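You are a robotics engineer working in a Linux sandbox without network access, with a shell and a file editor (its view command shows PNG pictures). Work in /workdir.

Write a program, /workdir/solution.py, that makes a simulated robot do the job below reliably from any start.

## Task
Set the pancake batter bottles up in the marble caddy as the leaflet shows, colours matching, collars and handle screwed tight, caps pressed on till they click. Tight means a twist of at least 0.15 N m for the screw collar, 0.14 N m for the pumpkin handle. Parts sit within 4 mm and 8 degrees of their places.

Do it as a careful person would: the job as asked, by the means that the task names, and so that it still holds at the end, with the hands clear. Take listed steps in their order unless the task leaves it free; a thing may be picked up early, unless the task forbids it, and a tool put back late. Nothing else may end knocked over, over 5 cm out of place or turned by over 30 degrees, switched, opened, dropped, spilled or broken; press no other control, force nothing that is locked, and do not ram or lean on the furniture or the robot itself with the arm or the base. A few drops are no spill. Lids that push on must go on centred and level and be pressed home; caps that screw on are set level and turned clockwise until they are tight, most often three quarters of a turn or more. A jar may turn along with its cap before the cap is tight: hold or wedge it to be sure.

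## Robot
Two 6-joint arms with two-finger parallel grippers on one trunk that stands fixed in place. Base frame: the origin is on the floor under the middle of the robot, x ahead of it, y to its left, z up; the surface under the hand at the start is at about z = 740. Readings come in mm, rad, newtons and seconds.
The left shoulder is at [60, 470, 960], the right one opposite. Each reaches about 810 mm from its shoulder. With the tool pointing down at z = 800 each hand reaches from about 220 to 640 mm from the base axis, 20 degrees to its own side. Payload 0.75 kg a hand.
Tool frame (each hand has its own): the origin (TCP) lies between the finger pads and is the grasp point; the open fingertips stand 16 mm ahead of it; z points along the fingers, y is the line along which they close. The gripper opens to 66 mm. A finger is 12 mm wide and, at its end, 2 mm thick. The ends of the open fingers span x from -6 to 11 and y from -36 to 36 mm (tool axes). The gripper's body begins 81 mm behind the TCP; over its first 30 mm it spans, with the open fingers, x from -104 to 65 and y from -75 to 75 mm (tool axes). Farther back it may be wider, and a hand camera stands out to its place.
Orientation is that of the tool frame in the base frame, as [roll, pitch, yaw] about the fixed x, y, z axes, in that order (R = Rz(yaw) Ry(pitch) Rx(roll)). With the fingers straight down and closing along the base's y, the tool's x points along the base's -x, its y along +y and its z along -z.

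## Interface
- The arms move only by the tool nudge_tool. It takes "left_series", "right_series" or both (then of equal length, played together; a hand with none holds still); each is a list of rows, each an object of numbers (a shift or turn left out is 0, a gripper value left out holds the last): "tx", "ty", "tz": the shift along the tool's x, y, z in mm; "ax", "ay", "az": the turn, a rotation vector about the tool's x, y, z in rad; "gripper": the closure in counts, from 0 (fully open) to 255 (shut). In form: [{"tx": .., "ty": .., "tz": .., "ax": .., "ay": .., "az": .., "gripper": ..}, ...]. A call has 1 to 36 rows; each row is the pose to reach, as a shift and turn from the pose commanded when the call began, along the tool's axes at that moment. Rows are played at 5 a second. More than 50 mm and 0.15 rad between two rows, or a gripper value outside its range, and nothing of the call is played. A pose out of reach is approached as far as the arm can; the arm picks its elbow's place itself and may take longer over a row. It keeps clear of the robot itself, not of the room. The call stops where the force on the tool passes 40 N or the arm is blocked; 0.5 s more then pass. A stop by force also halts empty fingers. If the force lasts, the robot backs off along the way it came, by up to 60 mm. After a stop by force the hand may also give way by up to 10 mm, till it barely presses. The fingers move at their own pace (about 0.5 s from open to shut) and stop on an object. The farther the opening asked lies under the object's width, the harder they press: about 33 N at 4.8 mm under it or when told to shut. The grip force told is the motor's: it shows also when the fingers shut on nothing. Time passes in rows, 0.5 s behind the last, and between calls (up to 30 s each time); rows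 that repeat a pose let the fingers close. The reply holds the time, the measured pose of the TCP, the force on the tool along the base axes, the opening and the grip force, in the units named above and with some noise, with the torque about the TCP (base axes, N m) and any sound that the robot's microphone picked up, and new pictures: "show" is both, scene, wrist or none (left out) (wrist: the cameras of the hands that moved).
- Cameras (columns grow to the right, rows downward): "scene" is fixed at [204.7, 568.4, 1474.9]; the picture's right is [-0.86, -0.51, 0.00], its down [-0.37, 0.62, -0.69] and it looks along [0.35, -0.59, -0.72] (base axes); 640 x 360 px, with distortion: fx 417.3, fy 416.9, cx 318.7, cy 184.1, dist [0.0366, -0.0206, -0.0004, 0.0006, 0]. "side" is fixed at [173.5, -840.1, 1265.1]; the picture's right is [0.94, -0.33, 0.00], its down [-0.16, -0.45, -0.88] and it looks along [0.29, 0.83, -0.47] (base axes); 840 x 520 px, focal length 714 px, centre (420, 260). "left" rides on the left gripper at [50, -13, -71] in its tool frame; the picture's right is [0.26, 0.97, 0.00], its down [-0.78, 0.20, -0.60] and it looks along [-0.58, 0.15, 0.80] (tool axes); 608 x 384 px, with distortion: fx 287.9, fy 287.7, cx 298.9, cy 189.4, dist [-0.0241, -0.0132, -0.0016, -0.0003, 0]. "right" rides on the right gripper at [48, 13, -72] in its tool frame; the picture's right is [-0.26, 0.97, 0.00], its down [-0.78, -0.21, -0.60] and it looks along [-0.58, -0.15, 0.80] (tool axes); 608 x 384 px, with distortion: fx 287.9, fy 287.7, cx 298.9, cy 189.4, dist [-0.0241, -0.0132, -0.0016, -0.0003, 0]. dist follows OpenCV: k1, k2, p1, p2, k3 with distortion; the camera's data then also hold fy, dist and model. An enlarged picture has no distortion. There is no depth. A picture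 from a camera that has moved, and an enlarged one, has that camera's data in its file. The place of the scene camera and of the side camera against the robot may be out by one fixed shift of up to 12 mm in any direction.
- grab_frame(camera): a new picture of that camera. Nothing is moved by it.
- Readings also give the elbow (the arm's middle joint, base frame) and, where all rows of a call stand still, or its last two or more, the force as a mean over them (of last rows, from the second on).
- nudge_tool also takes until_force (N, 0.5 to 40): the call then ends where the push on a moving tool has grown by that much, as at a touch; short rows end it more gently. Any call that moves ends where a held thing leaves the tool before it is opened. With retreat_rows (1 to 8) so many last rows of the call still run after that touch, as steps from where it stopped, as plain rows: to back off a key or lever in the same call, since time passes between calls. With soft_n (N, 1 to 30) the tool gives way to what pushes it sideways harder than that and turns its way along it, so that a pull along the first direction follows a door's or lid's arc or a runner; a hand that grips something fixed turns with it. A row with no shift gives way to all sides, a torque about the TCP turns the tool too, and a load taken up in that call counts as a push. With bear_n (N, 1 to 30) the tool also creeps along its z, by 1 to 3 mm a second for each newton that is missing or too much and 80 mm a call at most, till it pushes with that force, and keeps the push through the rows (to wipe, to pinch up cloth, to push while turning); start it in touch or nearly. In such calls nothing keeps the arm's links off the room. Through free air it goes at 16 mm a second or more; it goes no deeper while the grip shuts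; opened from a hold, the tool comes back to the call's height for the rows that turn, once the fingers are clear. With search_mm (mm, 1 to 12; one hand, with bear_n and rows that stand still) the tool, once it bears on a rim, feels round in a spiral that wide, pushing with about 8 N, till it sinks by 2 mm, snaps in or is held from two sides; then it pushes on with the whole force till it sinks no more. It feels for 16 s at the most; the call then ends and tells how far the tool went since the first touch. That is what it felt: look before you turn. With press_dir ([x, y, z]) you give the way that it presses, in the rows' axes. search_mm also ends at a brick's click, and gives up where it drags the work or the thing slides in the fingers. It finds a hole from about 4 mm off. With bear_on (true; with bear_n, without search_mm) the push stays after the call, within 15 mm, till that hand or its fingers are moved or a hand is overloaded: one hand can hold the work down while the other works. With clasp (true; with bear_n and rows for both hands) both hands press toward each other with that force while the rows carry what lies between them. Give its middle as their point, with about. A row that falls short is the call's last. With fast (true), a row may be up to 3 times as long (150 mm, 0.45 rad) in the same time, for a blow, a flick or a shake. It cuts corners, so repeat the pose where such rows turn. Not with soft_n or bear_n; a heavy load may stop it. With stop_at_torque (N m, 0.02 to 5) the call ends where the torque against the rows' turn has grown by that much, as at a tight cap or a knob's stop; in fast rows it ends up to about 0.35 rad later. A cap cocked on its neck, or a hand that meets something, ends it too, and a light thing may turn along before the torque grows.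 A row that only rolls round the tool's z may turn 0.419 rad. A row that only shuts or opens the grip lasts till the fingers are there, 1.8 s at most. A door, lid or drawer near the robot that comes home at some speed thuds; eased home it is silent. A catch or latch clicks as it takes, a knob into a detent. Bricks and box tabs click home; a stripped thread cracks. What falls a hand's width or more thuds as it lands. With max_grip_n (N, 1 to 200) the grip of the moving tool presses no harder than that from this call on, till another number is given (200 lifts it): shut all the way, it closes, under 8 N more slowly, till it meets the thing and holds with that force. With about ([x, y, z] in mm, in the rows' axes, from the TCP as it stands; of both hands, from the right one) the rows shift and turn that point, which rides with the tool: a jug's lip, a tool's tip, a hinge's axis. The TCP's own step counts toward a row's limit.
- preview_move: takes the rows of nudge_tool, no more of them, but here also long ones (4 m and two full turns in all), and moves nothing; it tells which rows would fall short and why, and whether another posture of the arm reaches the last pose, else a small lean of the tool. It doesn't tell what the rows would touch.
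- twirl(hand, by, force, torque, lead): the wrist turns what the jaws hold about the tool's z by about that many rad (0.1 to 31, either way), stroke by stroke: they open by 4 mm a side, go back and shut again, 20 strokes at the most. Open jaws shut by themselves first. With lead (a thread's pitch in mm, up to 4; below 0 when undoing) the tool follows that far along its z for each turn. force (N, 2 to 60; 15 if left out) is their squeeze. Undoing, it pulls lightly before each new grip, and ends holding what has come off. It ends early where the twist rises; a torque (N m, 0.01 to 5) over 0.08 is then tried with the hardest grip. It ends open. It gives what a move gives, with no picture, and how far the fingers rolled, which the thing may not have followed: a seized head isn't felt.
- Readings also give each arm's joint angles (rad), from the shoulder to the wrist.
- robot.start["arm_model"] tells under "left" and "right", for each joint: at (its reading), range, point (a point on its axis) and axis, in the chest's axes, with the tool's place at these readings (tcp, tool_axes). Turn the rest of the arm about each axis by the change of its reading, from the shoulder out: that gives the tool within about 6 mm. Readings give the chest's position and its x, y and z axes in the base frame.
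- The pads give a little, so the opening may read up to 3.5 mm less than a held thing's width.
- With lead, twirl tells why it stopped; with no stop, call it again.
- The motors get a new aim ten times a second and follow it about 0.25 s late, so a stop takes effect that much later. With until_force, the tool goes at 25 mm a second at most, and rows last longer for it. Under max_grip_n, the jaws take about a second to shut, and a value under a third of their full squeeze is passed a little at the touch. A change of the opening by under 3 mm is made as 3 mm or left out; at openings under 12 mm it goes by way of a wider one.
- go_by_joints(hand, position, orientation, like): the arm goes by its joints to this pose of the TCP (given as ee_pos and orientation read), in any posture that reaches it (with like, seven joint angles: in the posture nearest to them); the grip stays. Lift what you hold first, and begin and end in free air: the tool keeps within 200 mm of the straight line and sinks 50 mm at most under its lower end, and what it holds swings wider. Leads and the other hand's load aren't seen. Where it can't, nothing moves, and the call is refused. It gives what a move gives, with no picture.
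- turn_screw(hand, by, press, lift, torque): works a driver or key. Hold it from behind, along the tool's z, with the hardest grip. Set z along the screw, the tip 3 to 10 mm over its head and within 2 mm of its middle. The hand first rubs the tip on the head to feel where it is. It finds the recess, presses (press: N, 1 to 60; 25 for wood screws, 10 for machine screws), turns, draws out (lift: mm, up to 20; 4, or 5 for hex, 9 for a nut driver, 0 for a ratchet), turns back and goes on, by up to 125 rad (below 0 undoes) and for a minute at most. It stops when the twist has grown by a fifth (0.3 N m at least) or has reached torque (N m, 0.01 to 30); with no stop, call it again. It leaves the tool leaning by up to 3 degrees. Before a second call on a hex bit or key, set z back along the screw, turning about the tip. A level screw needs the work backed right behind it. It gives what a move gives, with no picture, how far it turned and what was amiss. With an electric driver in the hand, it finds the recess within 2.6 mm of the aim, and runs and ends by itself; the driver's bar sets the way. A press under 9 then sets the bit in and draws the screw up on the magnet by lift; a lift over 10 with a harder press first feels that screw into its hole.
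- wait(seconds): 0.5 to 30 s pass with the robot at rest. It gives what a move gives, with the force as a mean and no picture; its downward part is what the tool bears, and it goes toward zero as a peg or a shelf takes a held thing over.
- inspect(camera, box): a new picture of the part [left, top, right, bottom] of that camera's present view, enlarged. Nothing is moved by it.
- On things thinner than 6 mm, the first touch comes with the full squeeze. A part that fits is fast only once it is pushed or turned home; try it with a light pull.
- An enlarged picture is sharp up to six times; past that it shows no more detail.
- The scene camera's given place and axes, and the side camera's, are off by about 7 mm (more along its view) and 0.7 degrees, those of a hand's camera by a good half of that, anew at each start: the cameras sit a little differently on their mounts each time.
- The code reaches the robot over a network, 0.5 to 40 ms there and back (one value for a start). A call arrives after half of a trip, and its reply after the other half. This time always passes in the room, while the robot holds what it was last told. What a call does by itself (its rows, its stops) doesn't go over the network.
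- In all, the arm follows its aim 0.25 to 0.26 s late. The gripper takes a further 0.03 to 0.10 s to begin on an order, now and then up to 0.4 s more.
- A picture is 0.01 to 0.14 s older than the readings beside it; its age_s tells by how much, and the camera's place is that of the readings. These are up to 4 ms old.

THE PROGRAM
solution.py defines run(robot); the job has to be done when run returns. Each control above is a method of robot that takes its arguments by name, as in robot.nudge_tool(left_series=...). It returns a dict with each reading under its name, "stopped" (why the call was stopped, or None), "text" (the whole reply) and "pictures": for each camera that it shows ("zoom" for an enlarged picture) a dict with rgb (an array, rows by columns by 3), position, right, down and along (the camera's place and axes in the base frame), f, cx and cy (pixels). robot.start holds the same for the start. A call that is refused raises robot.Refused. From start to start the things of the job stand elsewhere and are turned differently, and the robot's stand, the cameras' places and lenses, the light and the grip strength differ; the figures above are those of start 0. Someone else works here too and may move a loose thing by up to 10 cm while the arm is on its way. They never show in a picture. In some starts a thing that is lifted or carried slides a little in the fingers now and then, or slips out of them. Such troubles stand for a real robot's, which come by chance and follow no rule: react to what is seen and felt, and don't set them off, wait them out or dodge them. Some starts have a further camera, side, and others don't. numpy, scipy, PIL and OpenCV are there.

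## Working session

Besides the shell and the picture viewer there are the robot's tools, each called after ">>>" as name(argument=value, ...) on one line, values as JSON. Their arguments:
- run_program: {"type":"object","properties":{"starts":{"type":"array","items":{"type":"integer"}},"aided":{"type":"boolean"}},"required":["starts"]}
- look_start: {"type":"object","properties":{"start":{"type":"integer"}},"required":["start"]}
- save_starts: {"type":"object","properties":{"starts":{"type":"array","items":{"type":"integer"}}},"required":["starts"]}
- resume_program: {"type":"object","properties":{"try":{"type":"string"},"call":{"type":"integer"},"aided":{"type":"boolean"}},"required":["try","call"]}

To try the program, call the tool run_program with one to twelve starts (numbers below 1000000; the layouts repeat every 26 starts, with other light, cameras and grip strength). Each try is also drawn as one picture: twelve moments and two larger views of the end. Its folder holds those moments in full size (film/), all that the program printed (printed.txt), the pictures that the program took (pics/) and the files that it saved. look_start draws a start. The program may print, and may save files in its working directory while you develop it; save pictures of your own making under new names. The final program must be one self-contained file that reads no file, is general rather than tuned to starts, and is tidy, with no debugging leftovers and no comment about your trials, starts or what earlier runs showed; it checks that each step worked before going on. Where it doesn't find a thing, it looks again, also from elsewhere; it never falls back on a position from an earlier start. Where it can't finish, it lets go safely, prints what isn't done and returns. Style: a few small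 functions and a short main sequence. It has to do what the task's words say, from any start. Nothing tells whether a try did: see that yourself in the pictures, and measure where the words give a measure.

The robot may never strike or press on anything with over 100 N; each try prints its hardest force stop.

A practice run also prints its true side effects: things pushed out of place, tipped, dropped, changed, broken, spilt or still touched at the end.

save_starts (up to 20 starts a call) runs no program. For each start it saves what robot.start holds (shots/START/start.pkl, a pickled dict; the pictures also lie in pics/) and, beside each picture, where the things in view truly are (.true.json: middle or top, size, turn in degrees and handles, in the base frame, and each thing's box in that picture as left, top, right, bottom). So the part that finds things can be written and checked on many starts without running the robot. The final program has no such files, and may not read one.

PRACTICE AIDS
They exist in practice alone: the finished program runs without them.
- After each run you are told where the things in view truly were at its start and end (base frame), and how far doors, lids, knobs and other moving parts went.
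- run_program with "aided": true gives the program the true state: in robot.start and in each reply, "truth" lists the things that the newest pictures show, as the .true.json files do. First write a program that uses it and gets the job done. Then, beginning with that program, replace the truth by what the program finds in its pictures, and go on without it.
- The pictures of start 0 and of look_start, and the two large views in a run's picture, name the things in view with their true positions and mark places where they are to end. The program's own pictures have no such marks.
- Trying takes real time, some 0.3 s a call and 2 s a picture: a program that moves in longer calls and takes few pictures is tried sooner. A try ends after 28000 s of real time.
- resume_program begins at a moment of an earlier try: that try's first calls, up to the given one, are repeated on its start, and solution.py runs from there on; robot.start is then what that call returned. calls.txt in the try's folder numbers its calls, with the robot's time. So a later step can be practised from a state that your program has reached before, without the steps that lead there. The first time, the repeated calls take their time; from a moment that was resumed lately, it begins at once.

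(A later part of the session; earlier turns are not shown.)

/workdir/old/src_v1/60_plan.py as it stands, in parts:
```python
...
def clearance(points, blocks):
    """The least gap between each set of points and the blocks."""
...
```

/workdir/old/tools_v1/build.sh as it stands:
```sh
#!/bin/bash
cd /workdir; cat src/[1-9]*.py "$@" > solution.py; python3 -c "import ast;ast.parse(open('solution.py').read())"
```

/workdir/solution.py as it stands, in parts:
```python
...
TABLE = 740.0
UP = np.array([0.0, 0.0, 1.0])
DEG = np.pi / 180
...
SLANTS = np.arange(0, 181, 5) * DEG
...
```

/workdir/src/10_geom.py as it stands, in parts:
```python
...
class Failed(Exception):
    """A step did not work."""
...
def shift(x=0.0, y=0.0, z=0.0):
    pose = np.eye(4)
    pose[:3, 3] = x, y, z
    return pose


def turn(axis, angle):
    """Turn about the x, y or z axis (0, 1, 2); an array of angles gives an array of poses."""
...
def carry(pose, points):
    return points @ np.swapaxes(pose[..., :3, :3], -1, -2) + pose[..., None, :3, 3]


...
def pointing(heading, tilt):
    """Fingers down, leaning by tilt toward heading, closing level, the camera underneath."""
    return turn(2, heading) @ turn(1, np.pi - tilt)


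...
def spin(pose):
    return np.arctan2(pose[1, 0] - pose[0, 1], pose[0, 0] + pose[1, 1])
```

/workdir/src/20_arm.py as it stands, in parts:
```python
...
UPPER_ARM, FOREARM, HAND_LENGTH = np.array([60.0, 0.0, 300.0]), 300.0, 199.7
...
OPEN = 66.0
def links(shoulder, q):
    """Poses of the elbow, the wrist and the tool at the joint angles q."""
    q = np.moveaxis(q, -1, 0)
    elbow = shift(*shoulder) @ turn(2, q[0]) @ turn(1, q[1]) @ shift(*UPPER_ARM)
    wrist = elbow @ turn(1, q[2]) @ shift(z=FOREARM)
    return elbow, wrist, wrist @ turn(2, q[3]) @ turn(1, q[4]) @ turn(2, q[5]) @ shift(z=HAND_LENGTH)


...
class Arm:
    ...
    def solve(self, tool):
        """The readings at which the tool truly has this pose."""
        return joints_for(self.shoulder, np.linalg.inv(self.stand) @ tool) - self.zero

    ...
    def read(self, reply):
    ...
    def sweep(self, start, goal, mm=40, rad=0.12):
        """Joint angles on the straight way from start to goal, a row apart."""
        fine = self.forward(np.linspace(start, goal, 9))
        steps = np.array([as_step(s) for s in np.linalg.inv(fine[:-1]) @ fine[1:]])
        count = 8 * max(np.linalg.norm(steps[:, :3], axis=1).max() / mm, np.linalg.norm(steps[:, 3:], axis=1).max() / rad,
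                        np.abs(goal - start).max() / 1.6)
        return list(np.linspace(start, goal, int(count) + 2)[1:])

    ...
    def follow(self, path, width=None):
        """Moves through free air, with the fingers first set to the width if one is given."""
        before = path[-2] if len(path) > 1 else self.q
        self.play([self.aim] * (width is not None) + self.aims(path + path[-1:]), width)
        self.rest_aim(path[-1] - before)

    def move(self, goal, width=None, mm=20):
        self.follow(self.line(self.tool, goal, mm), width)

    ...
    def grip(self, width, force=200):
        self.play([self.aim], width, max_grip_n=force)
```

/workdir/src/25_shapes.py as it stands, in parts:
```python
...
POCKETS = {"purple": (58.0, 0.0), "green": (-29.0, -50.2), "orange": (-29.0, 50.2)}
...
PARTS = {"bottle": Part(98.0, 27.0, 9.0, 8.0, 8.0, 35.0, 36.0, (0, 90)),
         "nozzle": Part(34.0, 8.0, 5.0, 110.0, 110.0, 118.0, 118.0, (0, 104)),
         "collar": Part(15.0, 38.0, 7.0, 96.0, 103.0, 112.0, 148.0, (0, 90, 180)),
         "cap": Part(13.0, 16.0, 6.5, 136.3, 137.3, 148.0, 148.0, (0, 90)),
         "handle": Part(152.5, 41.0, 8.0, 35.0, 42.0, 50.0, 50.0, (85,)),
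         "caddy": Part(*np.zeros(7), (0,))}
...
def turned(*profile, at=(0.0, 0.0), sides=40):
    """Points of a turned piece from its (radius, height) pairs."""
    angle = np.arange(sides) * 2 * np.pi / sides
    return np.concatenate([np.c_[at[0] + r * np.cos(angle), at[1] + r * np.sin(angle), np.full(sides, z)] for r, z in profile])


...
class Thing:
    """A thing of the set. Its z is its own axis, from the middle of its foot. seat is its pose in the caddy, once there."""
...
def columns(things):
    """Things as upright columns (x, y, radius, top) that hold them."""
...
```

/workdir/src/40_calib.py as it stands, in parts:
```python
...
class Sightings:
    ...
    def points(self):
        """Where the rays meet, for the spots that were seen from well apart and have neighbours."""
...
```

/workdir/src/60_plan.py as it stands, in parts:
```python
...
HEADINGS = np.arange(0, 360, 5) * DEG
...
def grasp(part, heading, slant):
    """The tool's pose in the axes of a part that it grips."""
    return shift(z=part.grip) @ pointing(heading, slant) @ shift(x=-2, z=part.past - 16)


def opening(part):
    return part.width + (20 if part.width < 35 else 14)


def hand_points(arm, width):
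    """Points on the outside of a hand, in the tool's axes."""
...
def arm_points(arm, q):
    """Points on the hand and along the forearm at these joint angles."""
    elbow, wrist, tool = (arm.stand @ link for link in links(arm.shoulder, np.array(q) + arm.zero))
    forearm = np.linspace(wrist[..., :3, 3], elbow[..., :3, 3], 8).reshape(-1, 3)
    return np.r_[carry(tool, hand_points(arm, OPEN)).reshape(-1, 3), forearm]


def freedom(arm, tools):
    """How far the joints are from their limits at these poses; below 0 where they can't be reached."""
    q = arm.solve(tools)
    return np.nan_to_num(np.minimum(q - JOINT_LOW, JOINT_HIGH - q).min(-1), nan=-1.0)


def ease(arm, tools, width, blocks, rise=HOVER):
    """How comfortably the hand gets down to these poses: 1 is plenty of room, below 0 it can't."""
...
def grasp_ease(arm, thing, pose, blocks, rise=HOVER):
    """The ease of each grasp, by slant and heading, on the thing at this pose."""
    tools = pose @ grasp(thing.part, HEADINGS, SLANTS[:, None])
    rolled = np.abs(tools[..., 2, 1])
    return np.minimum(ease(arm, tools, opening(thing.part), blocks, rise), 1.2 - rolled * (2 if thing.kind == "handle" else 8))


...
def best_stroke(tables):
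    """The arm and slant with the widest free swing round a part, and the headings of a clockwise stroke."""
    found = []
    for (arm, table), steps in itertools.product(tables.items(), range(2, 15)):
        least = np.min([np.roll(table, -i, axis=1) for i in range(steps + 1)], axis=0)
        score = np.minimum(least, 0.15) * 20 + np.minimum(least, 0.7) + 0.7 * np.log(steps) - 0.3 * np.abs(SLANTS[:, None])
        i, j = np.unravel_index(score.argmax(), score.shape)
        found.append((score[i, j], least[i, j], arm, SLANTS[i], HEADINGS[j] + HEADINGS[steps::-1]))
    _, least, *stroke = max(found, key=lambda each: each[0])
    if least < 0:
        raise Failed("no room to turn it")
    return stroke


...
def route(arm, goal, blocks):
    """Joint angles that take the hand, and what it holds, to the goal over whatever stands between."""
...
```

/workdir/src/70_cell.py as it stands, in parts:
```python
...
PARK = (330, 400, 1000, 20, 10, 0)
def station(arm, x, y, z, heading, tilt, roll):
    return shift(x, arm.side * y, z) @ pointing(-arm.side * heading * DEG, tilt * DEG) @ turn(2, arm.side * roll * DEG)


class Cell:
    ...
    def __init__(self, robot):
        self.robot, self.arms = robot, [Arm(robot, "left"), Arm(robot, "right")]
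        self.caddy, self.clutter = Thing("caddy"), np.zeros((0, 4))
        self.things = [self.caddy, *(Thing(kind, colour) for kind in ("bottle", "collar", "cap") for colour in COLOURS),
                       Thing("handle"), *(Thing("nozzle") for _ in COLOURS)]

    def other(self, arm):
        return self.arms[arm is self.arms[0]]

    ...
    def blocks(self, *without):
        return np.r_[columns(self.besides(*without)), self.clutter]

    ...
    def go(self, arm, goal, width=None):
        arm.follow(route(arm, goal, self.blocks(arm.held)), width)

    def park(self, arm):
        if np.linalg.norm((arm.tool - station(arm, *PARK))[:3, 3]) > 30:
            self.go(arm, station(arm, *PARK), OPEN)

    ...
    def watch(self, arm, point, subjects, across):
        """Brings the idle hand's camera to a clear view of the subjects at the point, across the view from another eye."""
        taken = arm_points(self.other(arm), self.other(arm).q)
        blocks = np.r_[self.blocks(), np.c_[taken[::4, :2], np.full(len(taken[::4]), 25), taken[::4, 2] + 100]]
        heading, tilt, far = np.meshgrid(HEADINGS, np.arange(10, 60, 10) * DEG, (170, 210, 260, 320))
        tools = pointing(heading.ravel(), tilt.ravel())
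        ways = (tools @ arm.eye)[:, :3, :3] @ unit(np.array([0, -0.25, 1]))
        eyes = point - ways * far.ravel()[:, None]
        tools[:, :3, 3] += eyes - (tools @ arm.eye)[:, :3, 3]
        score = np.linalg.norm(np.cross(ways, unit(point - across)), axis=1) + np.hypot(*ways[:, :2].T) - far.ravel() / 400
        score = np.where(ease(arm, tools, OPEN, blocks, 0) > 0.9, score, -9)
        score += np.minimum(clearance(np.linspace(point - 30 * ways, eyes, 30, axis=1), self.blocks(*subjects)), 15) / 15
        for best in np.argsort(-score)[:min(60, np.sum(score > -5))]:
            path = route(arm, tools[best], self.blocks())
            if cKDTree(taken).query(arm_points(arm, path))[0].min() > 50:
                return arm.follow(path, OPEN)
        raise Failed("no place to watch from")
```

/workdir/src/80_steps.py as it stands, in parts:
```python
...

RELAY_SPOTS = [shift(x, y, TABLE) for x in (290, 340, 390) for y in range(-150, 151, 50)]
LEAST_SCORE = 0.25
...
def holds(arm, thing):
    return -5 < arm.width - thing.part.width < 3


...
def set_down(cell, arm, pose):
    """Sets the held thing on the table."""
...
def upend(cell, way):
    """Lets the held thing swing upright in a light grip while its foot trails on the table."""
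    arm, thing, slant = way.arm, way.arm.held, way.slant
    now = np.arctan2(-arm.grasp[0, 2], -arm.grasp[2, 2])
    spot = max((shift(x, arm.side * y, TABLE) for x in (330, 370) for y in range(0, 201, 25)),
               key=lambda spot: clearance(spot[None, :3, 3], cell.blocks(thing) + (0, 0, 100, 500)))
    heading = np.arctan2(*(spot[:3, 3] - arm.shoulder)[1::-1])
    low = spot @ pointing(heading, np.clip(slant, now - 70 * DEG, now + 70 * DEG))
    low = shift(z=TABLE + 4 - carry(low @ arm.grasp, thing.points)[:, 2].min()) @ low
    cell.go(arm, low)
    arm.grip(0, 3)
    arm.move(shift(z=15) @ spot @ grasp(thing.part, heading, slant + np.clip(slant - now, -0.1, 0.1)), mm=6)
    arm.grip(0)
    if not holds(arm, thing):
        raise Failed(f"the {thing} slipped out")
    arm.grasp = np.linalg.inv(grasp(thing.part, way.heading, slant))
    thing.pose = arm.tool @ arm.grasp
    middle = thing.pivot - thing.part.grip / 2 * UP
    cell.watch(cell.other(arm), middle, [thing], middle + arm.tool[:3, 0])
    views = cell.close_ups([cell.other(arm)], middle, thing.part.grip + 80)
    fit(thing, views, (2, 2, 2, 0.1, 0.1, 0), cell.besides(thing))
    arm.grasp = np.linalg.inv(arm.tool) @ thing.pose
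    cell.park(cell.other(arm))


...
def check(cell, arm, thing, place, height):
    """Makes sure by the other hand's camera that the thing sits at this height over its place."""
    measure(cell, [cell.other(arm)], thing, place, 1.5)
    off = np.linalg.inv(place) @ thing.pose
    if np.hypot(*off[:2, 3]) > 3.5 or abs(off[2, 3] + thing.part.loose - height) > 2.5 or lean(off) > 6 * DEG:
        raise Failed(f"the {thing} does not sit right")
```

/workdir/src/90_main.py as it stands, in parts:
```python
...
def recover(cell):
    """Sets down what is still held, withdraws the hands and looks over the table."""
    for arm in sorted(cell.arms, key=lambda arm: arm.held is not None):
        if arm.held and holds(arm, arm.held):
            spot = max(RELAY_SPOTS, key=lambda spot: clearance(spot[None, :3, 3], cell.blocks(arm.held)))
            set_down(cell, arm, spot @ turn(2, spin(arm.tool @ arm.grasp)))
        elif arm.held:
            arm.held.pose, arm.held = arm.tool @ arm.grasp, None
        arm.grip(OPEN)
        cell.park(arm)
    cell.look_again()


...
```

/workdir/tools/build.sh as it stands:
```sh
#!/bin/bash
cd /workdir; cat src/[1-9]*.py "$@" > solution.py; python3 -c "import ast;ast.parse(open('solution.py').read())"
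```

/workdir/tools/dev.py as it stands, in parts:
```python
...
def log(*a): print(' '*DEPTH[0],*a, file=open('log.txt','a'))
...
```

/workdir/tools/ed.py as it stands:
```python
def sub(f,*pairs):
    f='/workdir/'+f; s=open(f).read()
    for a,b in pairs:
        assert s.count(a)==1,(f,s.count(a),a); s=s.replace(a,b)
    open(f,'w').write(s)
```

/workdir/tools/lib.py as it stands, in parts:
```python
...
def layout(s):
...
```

```bash
cd /workdir && grep -h -B2 LIMIT tmp/fake11/log.txt | head -30;  grep -h -B2 LIMIT tmp/fake0/log.txt | head -12; grep -B12 -m1 FAILED tmp/fake1/log.txt; for s in 1 7 11 0 3; do grep -h "way \|stroke" tmp/fake$s/log.txt | tr -s ' ' | tr '\n' ' '; echo; echo; done
```

```text
     grip [571.1 159.4 768.6] F [0. 0. 0.] T [0. 0. 0.] w 40.0 0.0
  upend #570 t753 [left ease 0.89 slant 60 h 305>305]
   LIMIT [-0.88  0.37  1.65  1.95  0.48  2.86]
   LIMIT [-0.89  0.36  1.67  2.04  0.46  2.88]
   LIMIT [-0.9   0.35  1.7   2.12  0.44  2.9 ]
   LIMIT [-0.91  0.34  1.72  2.21  0.41  2.92]
   LIMIT [-0.93  0.33  1.75  2.29  0.39  2.94]
   LIMIT [-0.94  0.33  1.77  2.38  0.37  2.96]
   LIMIT [-0.95  0.32  1.79  2.46  0.34  2.98]
   LIMIT [-0.96  0.31  1.82  2.55  0.32  3.  ]
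   LIMIT [-0.98  0.3   1.84  2.63  0.3   3.02]
   LIMIT [-0.99  0.29  1.87  2.72  0.27  3.04]
   LIMIT [-1.    0.28  1.89  2.8   0.25  3.06]
   LIMIT [-1.02  0.27  1.92  2.89  0.23  3.08]
   LIMIT [-1.03  0.26  1.94  2.97  0.2   3.1 ]
   LIMIT [-1.04  0.25  1.97  3.06  0.18  3.12]
   LIMIT [-1.05  0.24  1.99 -3.14  0.16 -3.14]
   LIMIT [-1.05  0.29  2.   -3.14  0.2  -3.14]
   LIMIT [-1.05  0.32  2.01 -3.14  0.25 -3.14]
   LIMIT [-1.05  0.35  2.02 -3.14  0.29 -3.14]
   LIMIT [-1.05  0.35  2.02 -3.14  0.29 -3.14]
   LIMIT [-1.05  0.35  2.02 -3.14  0.29 -3.14]
     grip [340.8 -19.  745.1] F [0. 0. 0.] T [0. 0. 0.] w 40.0 0.0
   LIMIT [-1.05  0.33  2.04  3.13  0.33  3.13]
   LIMIT [-1.05  0.32  2.06  3.13  0.37  3.13]
   LIMIT [-1.05  0.32  2.08  3.13  0.42  3.14]
   LIMIT [-1.05  0.32  2.08  3.13  0.42  3.14]
   LIMIT [-1.05  0.32  2.08  3.13  0.42  3.14]
--
   fit handle 1.00 pivot [0. 0. 0.] turn [0. 0. 0.]  v0578_handle
  upend #553 t741 [left ease 1.09 slant 40 h 315>315]
     grip [427.7 102.9 752.2] F [0. 0. 0.] T [0. 0. 0.] w 40.0 0.0
   LIMIT [-0.78 -0.12  2.44 -0.02  0.07  0.02]
   LIMIT [-0.78 -0.14  2.48 -2.43  0.    2.43]
   LIMIT [-0.78 -0.14  2.48 -2.43  0.    2.43]
   LIMIT [-0.78 -0.14  2.48 -2.43  0.    2.43]
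--
   fit handle 1.00 pivot [0. 0. 0.] turn [-0.  0. -0.]  v0560_handle
  way [left ease 1.09 slant 40 h 315>315]
  LIMIT [-0.78 -0.2   2.44 -0.07  0.07  0.07]
  pick #45 t53 left green bottle [ -0.   0. 105.]
   fit green bottle 1.00 pivot [0. 0. 0.] turn [0. 0. 0.]  v0049_bottle
   settle 0 [ 0.46 -0.18  1.31] [-0.1 -0.2 -0. ]
   settle 7 [ 0.66 -0.3   1.85] [-0.1 -0.2 -0. ]
     grip [510.4 254.3 847.1] F [0. 0. 0.] T [0. 0. 0.] w 26.0 0.0
  way [left ease 1.07 slant 20 h 315>315]
  seat #61 t79 left [511.  40. 748.]
   watch az -106 el 18 far 210
   fit green bottle 1.00 pivot [0. 0. 0.] turn [ 0.  0. -0.] l [0. 0. 0.] 1.00 r [0. 0. 0.] 1.00 v0065_bottle
     -> off [ 0.04 -0.81 46.12] tilt [-0.08 -0.11 -0.12]
   settle 1 [ 0.07 -0.83  1.19] [-0.1 -0.1 -0.1]
   settle 1 [ 0.1  -0.83  1.22] [-0.1 -0.1 -0.1]
   FAILED Failed('no place to watch from')
 way [left ease 1.06 slant 30 h 55>325]  way [left ease 1.07 slant 20 h 315>315] 

 way [left ease 0.87 slant 35 h 40>310]  way [left ease 1.06 slant 30 h 135>315]  way [left ease 1.10 slant 20 h 140>320]  way [right ease 0.84 slant 55 h 235>55]  way [right ease 1.07 slant 25 h 100>45]  way [right ease 0.98 slant 45 h 335>50]  way [right ease 0.85 slant 50 h 50>35]  stroke left 5.0 [365. 295.]  way [right ease 1.07 slant 25 h 120>45]  stroke right 25.0 [150. 80.]  way [right ease 0.33 slant 50 h 260>55]  stroke left -45.0 [335. 305.]  way [right ease 0.69 slant 50 h 175>40]  way [right ease 1.06 slant 25 h 85>45]  way [right ease 0.86 slant 45 h 20>50]  way [left ease 1.09 slant 30 h 320>320]  stroke left 35.0 [345. 275.] 

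 way [left ease 1.11 slant 15 h 210>300]  way [right ease 0.84 slant 50 h 20>20]  way [left ease 0.15 slant 60 h 130>310]  way [left ease 1.04 slant 40 h 50>320]  way [right ease 1.05 slant 45 h 245>35]  way [right ease 1.08 slant 20 h 75>35]  way [right ease 1.07 slant 35 h 120>45]  way [right ease 1.06 slant 35 h 70>40]  stroke right 35.0 [105. 40.]  way [right ease 1.07 slant 20 h 5>35]  stroke right 15.0 [395. 325.]  way [right ease 0.75 slant 45 h 0>20]  stroke right -45.0 [225. 210.]  way [right ease 0.86 slant 45 h 25>35]  way [right ease 1.06 slant 20 h 10>35]  way [right ease 1.05 slant 35 h 0>45]  way [left ease 0.89 slant 60 h 305>305]  stroke right 45.0 [70. 0.] 

 way [right ease 0.98 slant 45 h 310>40]  way [left ease 1.05 slant 45 h 320>320]  way [left ease 1.07 slant 20 h 45>315]  way [right ease 1.06 slant 45 h 215>40]  way [right ease 1.09 slant 20 h 180>40]  way [right ease 1.07 slant 35 h 195>50]  way [right ease 1.06 slant 35 h 30>40]  stroke left 20.0 [330. 260.]  way [right ease 1.08 slant 20 h 65>40]  stroke right 15.0 [85. 15.]  way [right ease 0.75 slant 45 h 350>20]  stroke right -45.0 [225. 205.]  way [right ease 1.01 slant 40 h 105>40]  way [right ease 0.73 slant 40 h 225>75]  way [right ease 1.05 slant 35 h 270>50]  way [left ease 1.09 slant 40 h 315>315]  stroke right 40.0 [75. 5.] 

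 way [left ease 1.05 slant 45 h 65>335]  way [left ease 1.06 slant 30 h 50>320]  way [left ease 1.06 slant 25 h 15>285]  way [left ease 0.86 slant 40 h 255>325]  way [left ease 1.07 slant 30 h 125>320]  way [left ease 1.06 slant 20 h 315>325]  way [right ease 0.54 slant 40 h 110>0]  way [left ease 0.83 slant 35 h 40>0]  stroke left 10.0 [390. 320.]  way [right ease 0.96 slant 45 h 270>45]  stroke left 30.0 [220. 150.]  way [right ease 1.09 slant 15 h 265>130]  way [left ease 0.75 slant 45 h 90>340]  stroke left -45.0 [240. 220.]  way [right ease 1.07 slant 15 h 180>0]  way [left ease 1.01 slant 40 h 75>325]  way [right ease 0.86 slant 45 h 45>45]  way [right ease 0.88 slant 35 h 205>0]  way [left ease 0.82 slant 35 h 135>295]  way [left ease 1.10 slant 35 h 315>315]  stroke left 35.0 [355. 285.] 
```

```bash
cd /workdir && python3 - <<'E'
exec(open('tools/ed.py').read())
sub('src/60_plan.py',
('''    rolled = np.abs(tools[..., 2, 1])
    return np.minimum(ease(arm, tools, opening(thing.part), blocks, rise), 1.2 - rolled * (2 if thing.kind == "handle" else 8))
''','''    askew = np.maximum(np.abs(tools[..., 2, 1]) * (2 if thing.kind == "handle" else 8), 2 * tools[..., 2, 0])
    return np.minimum(ease(arm, tools, opening(thing.part), blocks, rise), 1.2 - askew)


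def carry_ease(arm, tools, blocks):
    """The ease of these poses for the hand with what it holds."""
    room = clearance(carry(tools @ arm.grasp, arm.held.points[::5]), blocks) / 30
    return np.minimum(ease(arm, tools, opening(arm.held.part), blocks), room)
'''))
sub('src/70_cell.py',
('''np.arange(10, 60, 10) * DEG, (170, 210, 260, 320))''','''np.arange(10, 60, 10) * DEG, (200, 250, 300))'''),
('''axis=1) + np.hypot(*ways[:, :2].T) - far.ravel() / 400''','''axis=1) + 0.4 * np.hypot(*ways[:, :2].T) - far.ravel() / 1000'''),
('''            if cKDTree(taken).query(arm_points(arm, path))[0].min() > 50:''','''            if gap(path) > min(50, gap(arm.q) - 5):'''),
('''        for best in np.argsort(-score)''','''        gap = lambda q: cKDTree(taken).query(arm_points(arm, q))[0].min()
        for best in np.argsort(-score)'''))
sub('src/80_steps.py',
('''RELAY_SPOTS = [shift(x, y, TABLE) for x in (290, 340, 390) for y in range(-150, 151, 50)]''','''RELAY_SPOTS = np.array([shift(x, y, TABLE) for x in (290, 340, 390) for y in range(-150, 151, 50)])'''),
('''    spot = max((shift(x, arm.side * y, TABLE) for x in (330, 370) for y in range(0, 201, 25)),
               key=lambda spot: clearance(spot[None, :3, 3], cell.blocks(thing) + (0, 0, 100, 500)))
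    heading = np.arctan2(*(spot[:3, 3] - arm.shoulder)[1::-1])
    low = spot @ pointing(heading, np.clip(slant, now - 70 * DEG, now + 70 * DEG))
    low = shift(z=TABLE + 4 - carry(low @ arm.grasp, thing.points)[:, 2].min()) @ low
    cell.go(arm, low)
    arm.grip(0, 3)
    arm.move(shift(z=15) @ spot @ grasp(thing.part, heading, slant + np.clip(slant - now, -0.1, 0.1)), mm=6)
''','''    headings = np.arctan2(*(RELAY_SPOTS[:, :3, 3] - arm.shoulder).T[1::-1])
    lows = RELAY_SPOTS @ pointing(headings, np.clip(slant, now - 70 * DEG, now + 70 * DEG))
    lows = shift(z=TABLE + 4 - carry(lows[0] @ arm.grasp, thing.points)[:, 2].min()) @ lows
    highs = shift(z=15) @ RELAY_SPOTS @ grasp(thing.part, headings, slant + np.clip(slant - now, -0.1, 0.1))
    best = np.argmax(np.minimum(carry_ease(arm, lows, cell.blocks(thing)), freedom(arm, highs) / 0.25))
    cell.go(arm, lows[best])
    arm.grip(0, 3)
    arm.move(highs[best], mm=6)
'''),
('''        raise Failed(f"the {thing} does not sit right")
''','''        raise Failed(f"the {thing} does not sit right")
    cell.park(cell.other(arm))
'''))
sub('src/90_main.py',
('''            spot = max(RELAY_SPOTS, key=lambda spot: clearance(spot[None, :3, 3], cell.blocks(arm.held)))
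            set_down(cell, arm, spot @ turn(2, spin(arm.tool @ arm.grasp)))
''','''            poses = (RELAY_SPOTS[:, None] @ turn(2, HEADINGS)).reshape(-1, 4, 4)
            set_down(cell, arm, poses[carry_ease(arm, poses @ np.linalg.inv(arm.grasp), cell.blocks(arm.held)).argmax()])
'''))
E
cat > tmp/fk.sh <<'E'
cd /workdir; (python3 tools/fake.py $(seq 0 12) > tmp/fa.txt 2>&1 & python3 tools/fake.py $(seq 13 25) > tmp/fb.txt 2>&1; wait); cat tmp/fa.txt tmp/fb.txt | grep "^[0-9]* t " | awk '{print $1,$3,$7,$9,$11,$13}' | tr -d ',}' | tr '\n' '|'; echo; grep  FAILED tmp/fake*/log.txt | sort | uniq -c
E
bash tmp/fk.sh;  for s in 1 7 11 0 3; do grep -h "stroke" tmp/fake$s/log.txt | tr -s ' ' | tr '\n' ' '; echo; done; grep -h watch tmp/fake1/log.txt | tr -s ' ' | tr '\n' ' '
```

```text
0 879 0 0 3 3|1 969 1 0 18 10|2 915 0 0 11 2|3 983 4 0 0 0|4 910 0 0 0 3|5 65 5 4 0 0|6 858 0 0 0 3|7 905 0 0 0 3|8 888 0 0 0 9|9 934 1 0 11 4|10 884 0 0 0 3|11 897 1 0 18 0|12 919 0 0 0 3|13 994 2 0 0 4|14 915 0 0 3 2|15 884 0 0 17 0|16 945 1 0 0 4|17 872 0 0 3 3|18 72 5 4 0 0|19 853 0 0 3 3|20 875 0 0 11 3|21 925 0 0 0 3|22 914 1 0 0 4|23 872 0 0 0 3|24 950 1 0 0 10|25 870 0 0 0 3|
      4 tmp/fake18/log.txt:   FAILED Failed('no way to bring the green bottle to its place')
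      4 tmp/fake5/log.txt:   FAILED Failed('no way to bring the green bottle to its place')
 stroke left 0.0 [70. 0.]  stroke left 20.0 [330. 260.]  stroke left 30.0 [215. 145.]  stroke left 20.0 [355. 285.] 
 stroke left 5.0 [365. 295.]  stroke right 25.0 [150. 80.]  stroke left 30.0 [180. 155.]  stroke left 35.0 [345. 275.] 
 stroke right 35.0 [105. 40.]  stroke right 15.0 [395. 325.]  stroke right 40.0 [365. 355.]  stroke right 45.0 [70. 0.] 
 stroke left 20.0 [330. 260.]  stroke right 15.0 [85. 15.]  stroke right 40.0 [35. 25.]  stroke right 40.0 [75. 5.] 
 stroke left 10.0 [390. 320.]  stroke left 30.0 [220. 150.]  stroke left 40.0 [110. 85.]  stroke left 35.0 [355. 285.] 
 watch az -106 el 18 far 250  watch az -132 el 38 far 299  watch az -81 el 18 far 250  watch az -116 el 18 far 250  watch az -116 el 28 far 300  watch az -161 el 18 far 300  watch az -106 el 18 far 200  watch az -111 el 18 far 200  watch az 126 el 18 far 200  watch az 111 el 18 far 200  watch az -151 el 18 far 300  watch az 106 el 18 far 250  watch az -156 el 18 far 250  watch az -116 el 18 far 200  watch az -121 el 18 far 250  watch az -106 el 18 far 200  watch az 116 el 18 far 200  watch az 131 el 18 far 200  watch az -156 el 18 far 250  watch az -171 el 18 far 301  watch az 179 el 28 far 301  watch az -171 el 18 far 251 
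```

```bash
cd /workdir && cat > tmp/w.py <<'E'
exec(open('/workdir/tools/lib.py').read())
for s in map(int,sys.argv[1:]):
    arms,things,blocks=layout(s); cad=[t for t in things if t.kind=='caddy'][0]; T=[cad]
    for c in('green','orange'):
        for k in('bottle','nozzle','collar'): T.append(Thing(k,c,cad.pose@shift(*POCKETS[c],PARTS[k].home)))
    t=Thing('collar','purple',cad.pose@shift(*POCKETS['purple'],99.5)); B=np.r_[columns(T),blocks]
    print(s,cad.pose[:2,3])
    for a in arms:
        E=grasp_ease(a,t,t.pose,B,35); E0=grasp_ease(a,t,t.pose,blocks,35); cols=[j for j in range(-24,25) if E0[:,j].max()>0]
        if not cols: continue
        print(a.name,'   '+' '.join(f'{j*5:4}' for j in cols))
        for i in range(len(SLANTS)):
            if E0[i].max()>0 and 0<SLANTS[i]<1.15: print(f'{np.degrees(SLANTS[i]):7.0f} ',' '.join('   .' if E0[i,j]<=0 else f'{E[i,j]:4.1f}' for j in cols))
E
python3 tmp/w.py 0 11; grep -h -B1 -m4 LIMIT tmp/fake{0,1,11,15}/log.txt;  grep -h -B2 -m2 NEAR tmp/fake{0,1,8}/log.txt
```

```text
0 [540. -10.]
left     -80  -75  -70  -65  -60  -55  -50  -45  -40  -35  -30  -25  -20  -15  -10   -5
     40     .    .    .    .    .  0.3  0.0  0.0 -0.2 -0.2 -0.2  0.0    .    .    .    .
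     45     .    .  0.1  0.1  0.6  0.6 -0.1 -0.6 -0.5 -0.5 -0.5  0.0  0.5  0.3    .    .
     50     .  0.2  0.1 -0.1  0.0  0.0 -0.1 -0.6 -0.6 -0.5 -0.5  0.1  0.3  0.3  0.1    .
     55   0.1  0.2 -0.2 -0.3 -0.2 -0.4 -0.3 -0.7 -0.6 -0.5 -0.5 -0.4  0.0  0.1 -0.2 -0.4
     60   0.2  0.1 -0.5 -0.8 -0.4 -0.5    .    .    .    . -1.2 -0.6 -0.3 -0.3 -0.5 -0.8
     65   0.2  0.1 -0.4 -1.0 -0.6 -0.9    .    .    .    . -1.3 -0.7 -0.6 -0.7 -0.8 -1.0
right      -5    0    5   10   15   20   25   30   35   40   45   50   55   60   65   70   75   80   85
     35     .    .    .    .    .    .    .  0.0  0.0  0.0  0.0  0.2    .    .    .    .    .    .    .
     40     .    .    .    .  0.4  0.6  0.2 -0.2 -0.2 -0.2  0.0  0.0  0.6  0.6  0.4    .    .    .    .
     45     .    .  0.1  0.1  0.6  0.8  0.0 -0.5 -0.5 -0.5 -0.6 -0.1  0.6  0.6  0.1  0.1  0.3    .    .
     50     .  0.0 -0.1  0.1  0.3  0.3  0.1 -0.5 -0.5 -0.6 -0.6 -0.1  0.0  0.0 -0.1  0.1  0.3  0.2    .
     55     . -0.2 -0.4 -0.2  0.1  0.0 -0.4 -0.5    .    .    . -0.3 -0.4 -0.2 -0.3 -0.2  0.2  0.4    .
     60     . -0.4 -0.8 -0.5 -0.3 -0.3 -0.6 -1.2    .    .    .    . -0.5 -0.4 -0.8 -0.5  0.1  0.4  0.1
     65  -1.0 -0.6 -1.0 -0.8 -0.7 -0.6 -0.7 -1.3    .    .    . -0.8 -0.9 -0.6 -1.0 -0.4  0.1  0.3  0.1
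11 [590. -60.]
right      -5    0    5   10   15   20   25   30   35   40   45   50   55   60   65   70   75
     40     .    .    .    .  0.2  0.5  0.2 -0.2 -0.2 -0.2  0.0  0.0  0.1    .    .    .    .
     45     .    .  0.1  0.1  0.6  0.8  0.0 -0.5 -0.5 -0.5 -0.6 -0.1  0.6  0.5  0.1    .    .
     50     .  0.0 -0.1  0.1  0.3  0.3  0.1 -0.5 -0.5 -0.6 -0.6 -0.1  0.0  0.0 -0.1  0.1    .
     55  -0.4 -0.2 -0.4 -0.2  0.1  0.0 -0.4 -0.5    . -0.6 -0.7 -0.3 -0.4 -0.2 -0.3 -0.2  0.0
     60  -0.8 -0.4 -0.8 -0.5 -0.3 -0.3 -0.6    .    .    . -1.0 -0.8 -0.5 -0.4 -0.8 -0.5  0.1
     65  -1.0 -0.6 -1.0 -0.8 -0.7 -0.6 -0.7    .    .    . -1.3 -0.8 -0.9 -0.6 -1.0 -0.4  0.1
     grip [ 351.5 -124.6  752.7] F [0. 0. 0.] T [0. 0. 0.] w 40.0 0.0
   LIMIT [-1.12  0.24  1.95 -0.    0.12  0.  ]
   LIMIT [-1.12  0.24  1.95 -0.    0.12  0.  ]
   LIMIT [-1.12  0.24  1.95 -0.    0.12  0.  ]
--
  upend #582 t831 [left ease 1.07 slant 20 h 320>320]
   LIMIT [-1.04  0.17  1.85  0.01  0.13 -0.01]
   LIMIT [-1.04  0.22  1.88  0.01  0.07 -0.01]
   LIMIT [-1.04  0.25  1.91  0.05  0.01 -0.05]
   LIMIT [-1.04  0.29  1.93  3.13  0.04 -3.13]
--
     grip [ 348.  -180.6  752.3] F [0. 0. 0.] T [0. 0. 0.] w 40.0 0.0
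   LIMIT [-1.15  0.44  1.77 -0.    0.11  0.  ]
   LIMIT [-1.15  0.42  1.81 -0.01  0.04  0.01]
   LIMIT [-1.15  0.41  1.84 -3.14  0.02  3.14]
   LIMIT [-1.15  0.4   1.87  3.14  0.1  -3.14]
--
     grip [ 351.3 -124.7  752.6] F [0. 0. 0.] T [0. 0. 0.] w 40.0 0.0
   LIMIT [-1.12  0.3   1.93  0.    0.13 -0.  ]
   LIMIT [-1.12  0.29  1.99  0.01  0.01 -0.01]
   LIMIT [-1.12  0.28  2.04 -3.14  0.1   3.14]
   LIMIT [-1.12  0.27  2.09 -3.14  0.22  3.14]
   fit handle 1.00 pivot [0. 0. 0.] turn [0. 0. 0.] r [0. 0. 0.] 1.00 v0587_handle
     -> off [0. 0. 0.] tilt [0. 0. 0.]
   NEAR 18
   NEAR 26
--
     -> off [0.2  0.14 0.57] tilt [0.56 0.75 0.01]
  press #479 t706 left
   NEAR 39
   NEAR 39
--
     -> off [0.35 0.12 0.58] tilt [ 0.72  0.69 -0.  ]
  press #531 t719 left
   NEAR 39
   NEAR 39
```

```bash
cd /workdir && python3 - <<'E'
exec(open('tools/ed.py').read())
sub('src/60_plan.py',
('''    """Points on the hand and along the forearm at these joint angles."""
    elbow, wrist, tool = (arm.stand @ link for link in links(arm.shoulder, np.array(q) + arm.zero))
    forearm = np.linspace(wrist[..., :3, 3], elbow[..., :3, 3], 8).reshape(-1, 3)
    return np.r_[carry(tool, hand_points(arm, OPEN)).reshape(-1, 3), forearm]
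''','''    """Points on the outside of the hand and the forearm at these joint angles."""
    _, wrist, tool = (arm.stand @ link for link in links(arm.shoulder, np.array(q) + arm.zero))
    forearm = turned(*((35, z) for z in np.arange(20, -FOREARM, -40)), sides=4)
    return np.concatenate([carry(tool, hand_points(arm, OPEN)), carry(wrist, forearm)], -2).reshape(-1, 3)
'''),
('''np.minimum(least, 0.15) * 20 +''','''np.minimum(least, 0.05) * 40 +'''))
sub('src/70_cell.py',
('''        taken = arm_points(self.other(arm), self.other(arm).q)
        blocks = np.r_[self.blocks(), np.c_[taken[::4, :2], np.full(len(taken[::4]), 25), taken[::4, 2] + 100]]
''','''        self.watcher, worker = arm, self.other(arm)
        taken = cKDTree(np.concatenate([arm_points(worker, worker.q) + height * UP for height in (-40, 0, 35)]))
        gap = lambda q: taken.query(arm_points(arm, q))[0].min()
'''),
('''ease(arm, tools, OPEN, blocks, 0) > 0.9''','''ease(arm, tools, OPEN, self.blocks() + (0, 0, 10, 10), 0) > 0.7'''),
('''        gap = lambda q: cKDTree(taken).query(arm_points(arm, q))[0].min()
        for best in np.argsort(-score)[:min(60, np.sum(score > -5))]:
            path = route(arm, tools[best], self.blocks())
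            if gap(path) > min(50, gap(arm.q) - 5):
                return arm.follow(path, OPEN)
''','''        for tool in tools[np.argsort(-score)[:np.sum(score > -5)]]:
            if gap(arm.solve(tool)) > 50 and gap(arm.sweep(arm.solve(tool), arm.solve(station(arm, *PARK)))) > 45:
                path = route(arm, tool, self.blocks())
                if gap(path) > min(45, gap(arm.q) - 5):
                    return arm.follow(path, OPEN)
'''),
('''        self.caddy, self.clutter = Thing("caddy"), np.zeros((0, 4))''','''        self.caddy, self.clutter, self.watcher = Thing("caddy"), np.zeros((0, 4)), None'''))
sub('src/80_steps.py',
('''    lows = RELAY_SPOTS @ pointing(headings, np.clip(slant, now - 70 * DEG, now + 70 * DEG))
    lows = shift(z=TABLE + 4 - carry(lows[0] @ arm.grasp, thing.points)[:, 2].min()) @ lows
    highs = shift(z=15) @ RELAY_SPOTS @ grasp(thing.part, headings, slant + np.clip(slant - now, -0.1, 0.1))
    best = np.argmax(np.minimum(carry_ease(arm, lows, cell.blocks(thing)), freedom(arm, highs) / 0.25))
    cell.go(arm, lows[best])
    arm.grip(0, 3)
    arm.move(highs[best], mm=6)
''','''    tilt, blocks = np.clip(slant, now - 80 * DEG, now + 80 * DEG), cell.blocks(thing)
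    lows = RELAY_SPOTS @ pointing(headings, tilt)
    lows = shift(z=TABLE + 4 - carry(lows[0] @ arm.grasp, thing.points)[:, 2].min()) @ lows
    hanging, ends = (shift(z=20) @ RELAY_SPOTS @ grasp(thing.part, headings, angle)
                     for angle in (min(tilt, slant), slant + np.clip(slant - now, -0.1, 0.1)))
    free = clearance(RELAY_SPOTS[:, None, :3, 3], blocks) / 60
    first = np.argmax(np.min([carry_ease(arm, lows, blocks), freedom(arm, hanging) / 0.25, free], axis=0))
    aside = np.linalg.norm(RELAY_SPOTS - RELAY_SPOTS[first], axis=(1, 2))
    last = np.argmax(np.minimum(freedom(arm, ends) / 0.25, free).clip(None, 0.5) - aside / 1000)
    cell.go(arm, lows[first])
    arm.grip(0, 3)
    arm.move(hanging[first], mm=7)
    arm.follow(arm.sweep(arm.q, arm.solve(ends[last]), 10, 0.05))
'''))
sub('src/90_main.py',
('''key=lambda arm: arm.held is not None)''','''key=lambda arm: arm is not cell.watcher)'''))
E
bash tmp/fk.sh;  for s in 1 7 11 0 3; do grep -h "stroke" tmp/fake$s/log.txt | tr -s ' ' | tr '\n' ' '; echo; done; grep -h watch tmp/fake1/log.txt | tr -s ' ' | tr '\n' ' '
```

```text
0 888 0 0 0 0|1 965 1 0 4 0|2 924 0 0 0 0|3 989 4 0 0 0|4 914 0 0 0 0|5 65 5 4 0 0|6 868 0 0 0 0|7 906 0 0 0 0|8 891 0 0 0 0|9 923 1 0 0 0|10 896 0 0 0 0|11 914 1 0 14 0|12 922 0 0 0 0|13 995 2 0 0 0|14 918 0 0 0 0|15 894 0 0 17 0|16 947 1 0 0 0|17 891 0 0 0 0|18 72 5 4 0 0|19 878 0 0 0 0|20 898 0 0 0 0|21 927 0 0 0 0|22 915 1 0 0 0|23 889 0 0 0 0|24 947 1 0 0 0|25 882 0 0 0 0|
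      4 tmp/fake18/log.txt:   FAILED Failed('no way to bring the green bottle to its place')
      4 tmp/fake5/log.txt:   FAILED Failed('no way to bring the green bottle to its place')
 stroke left 0.0 [70. 0.]  stroke left 20.0 [330. 260.]  stroke left 30.0 [215. 145.]  stroke left 20.0 [355. 285.] 
 stroke left 5.0 [365. 295.]  stroke right 25.0 [150. 80.]  stroke left 30.0 [180. 155.]  stroke left 35.0 [345. 275.] 
 stroke right 35.0 [105. 40.]  stroke right 15.0 [395. 325.]  stroke right 45.0 [360. 345.]  stroke right 45.0 [70. 0.] 
 stroke left 20.0 [330. 260.]  stroke right 15.0 [85. 15.]  stroke right 45.0 [45. 25.]  stroke right 40.0 [75. 5.] 
 stroke left 10.0 [390. 320.]  stroke left 30.0 [220. 150.]  stroke left 40.0 [110. 85.]  stroke left 35.0 [355. 285.] 
 watch az -101 el 18 far 250  watch az -156 el 18 far 300  watch az -81 el 18 far 250  watch az -121 el 18 far 300  watch az -116 el 28 far 300  watch az -161 el 18 far 300  watch az -96 el 18 far 250  watch az -96 el 18 far 250  watch az 131 el 18 far 200  watch az 111 el 18 far 200  watch az -146 el 18 far 300  watch az 106 el 18 far 250  watch az -156 el 18 far 250  watch az -111 el 18 far 200  watch az -126 el 18 far 250  watch az -101 el 18 far 250  watch az 111 el 18 far 200  watch az 126 el 18 far 200  watch az -136 el 28 far 300  watch az -171 el 18 far 301  watch az -176 el 18 far 301  watch az -171 el 18 far 251 
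```

```bash
cd /workdir && rm -f src/dev_survey.py.bak && mv src/dev_survey.py old/ && tools/build.sh tools/dev.py
```

```text
(no output)
```

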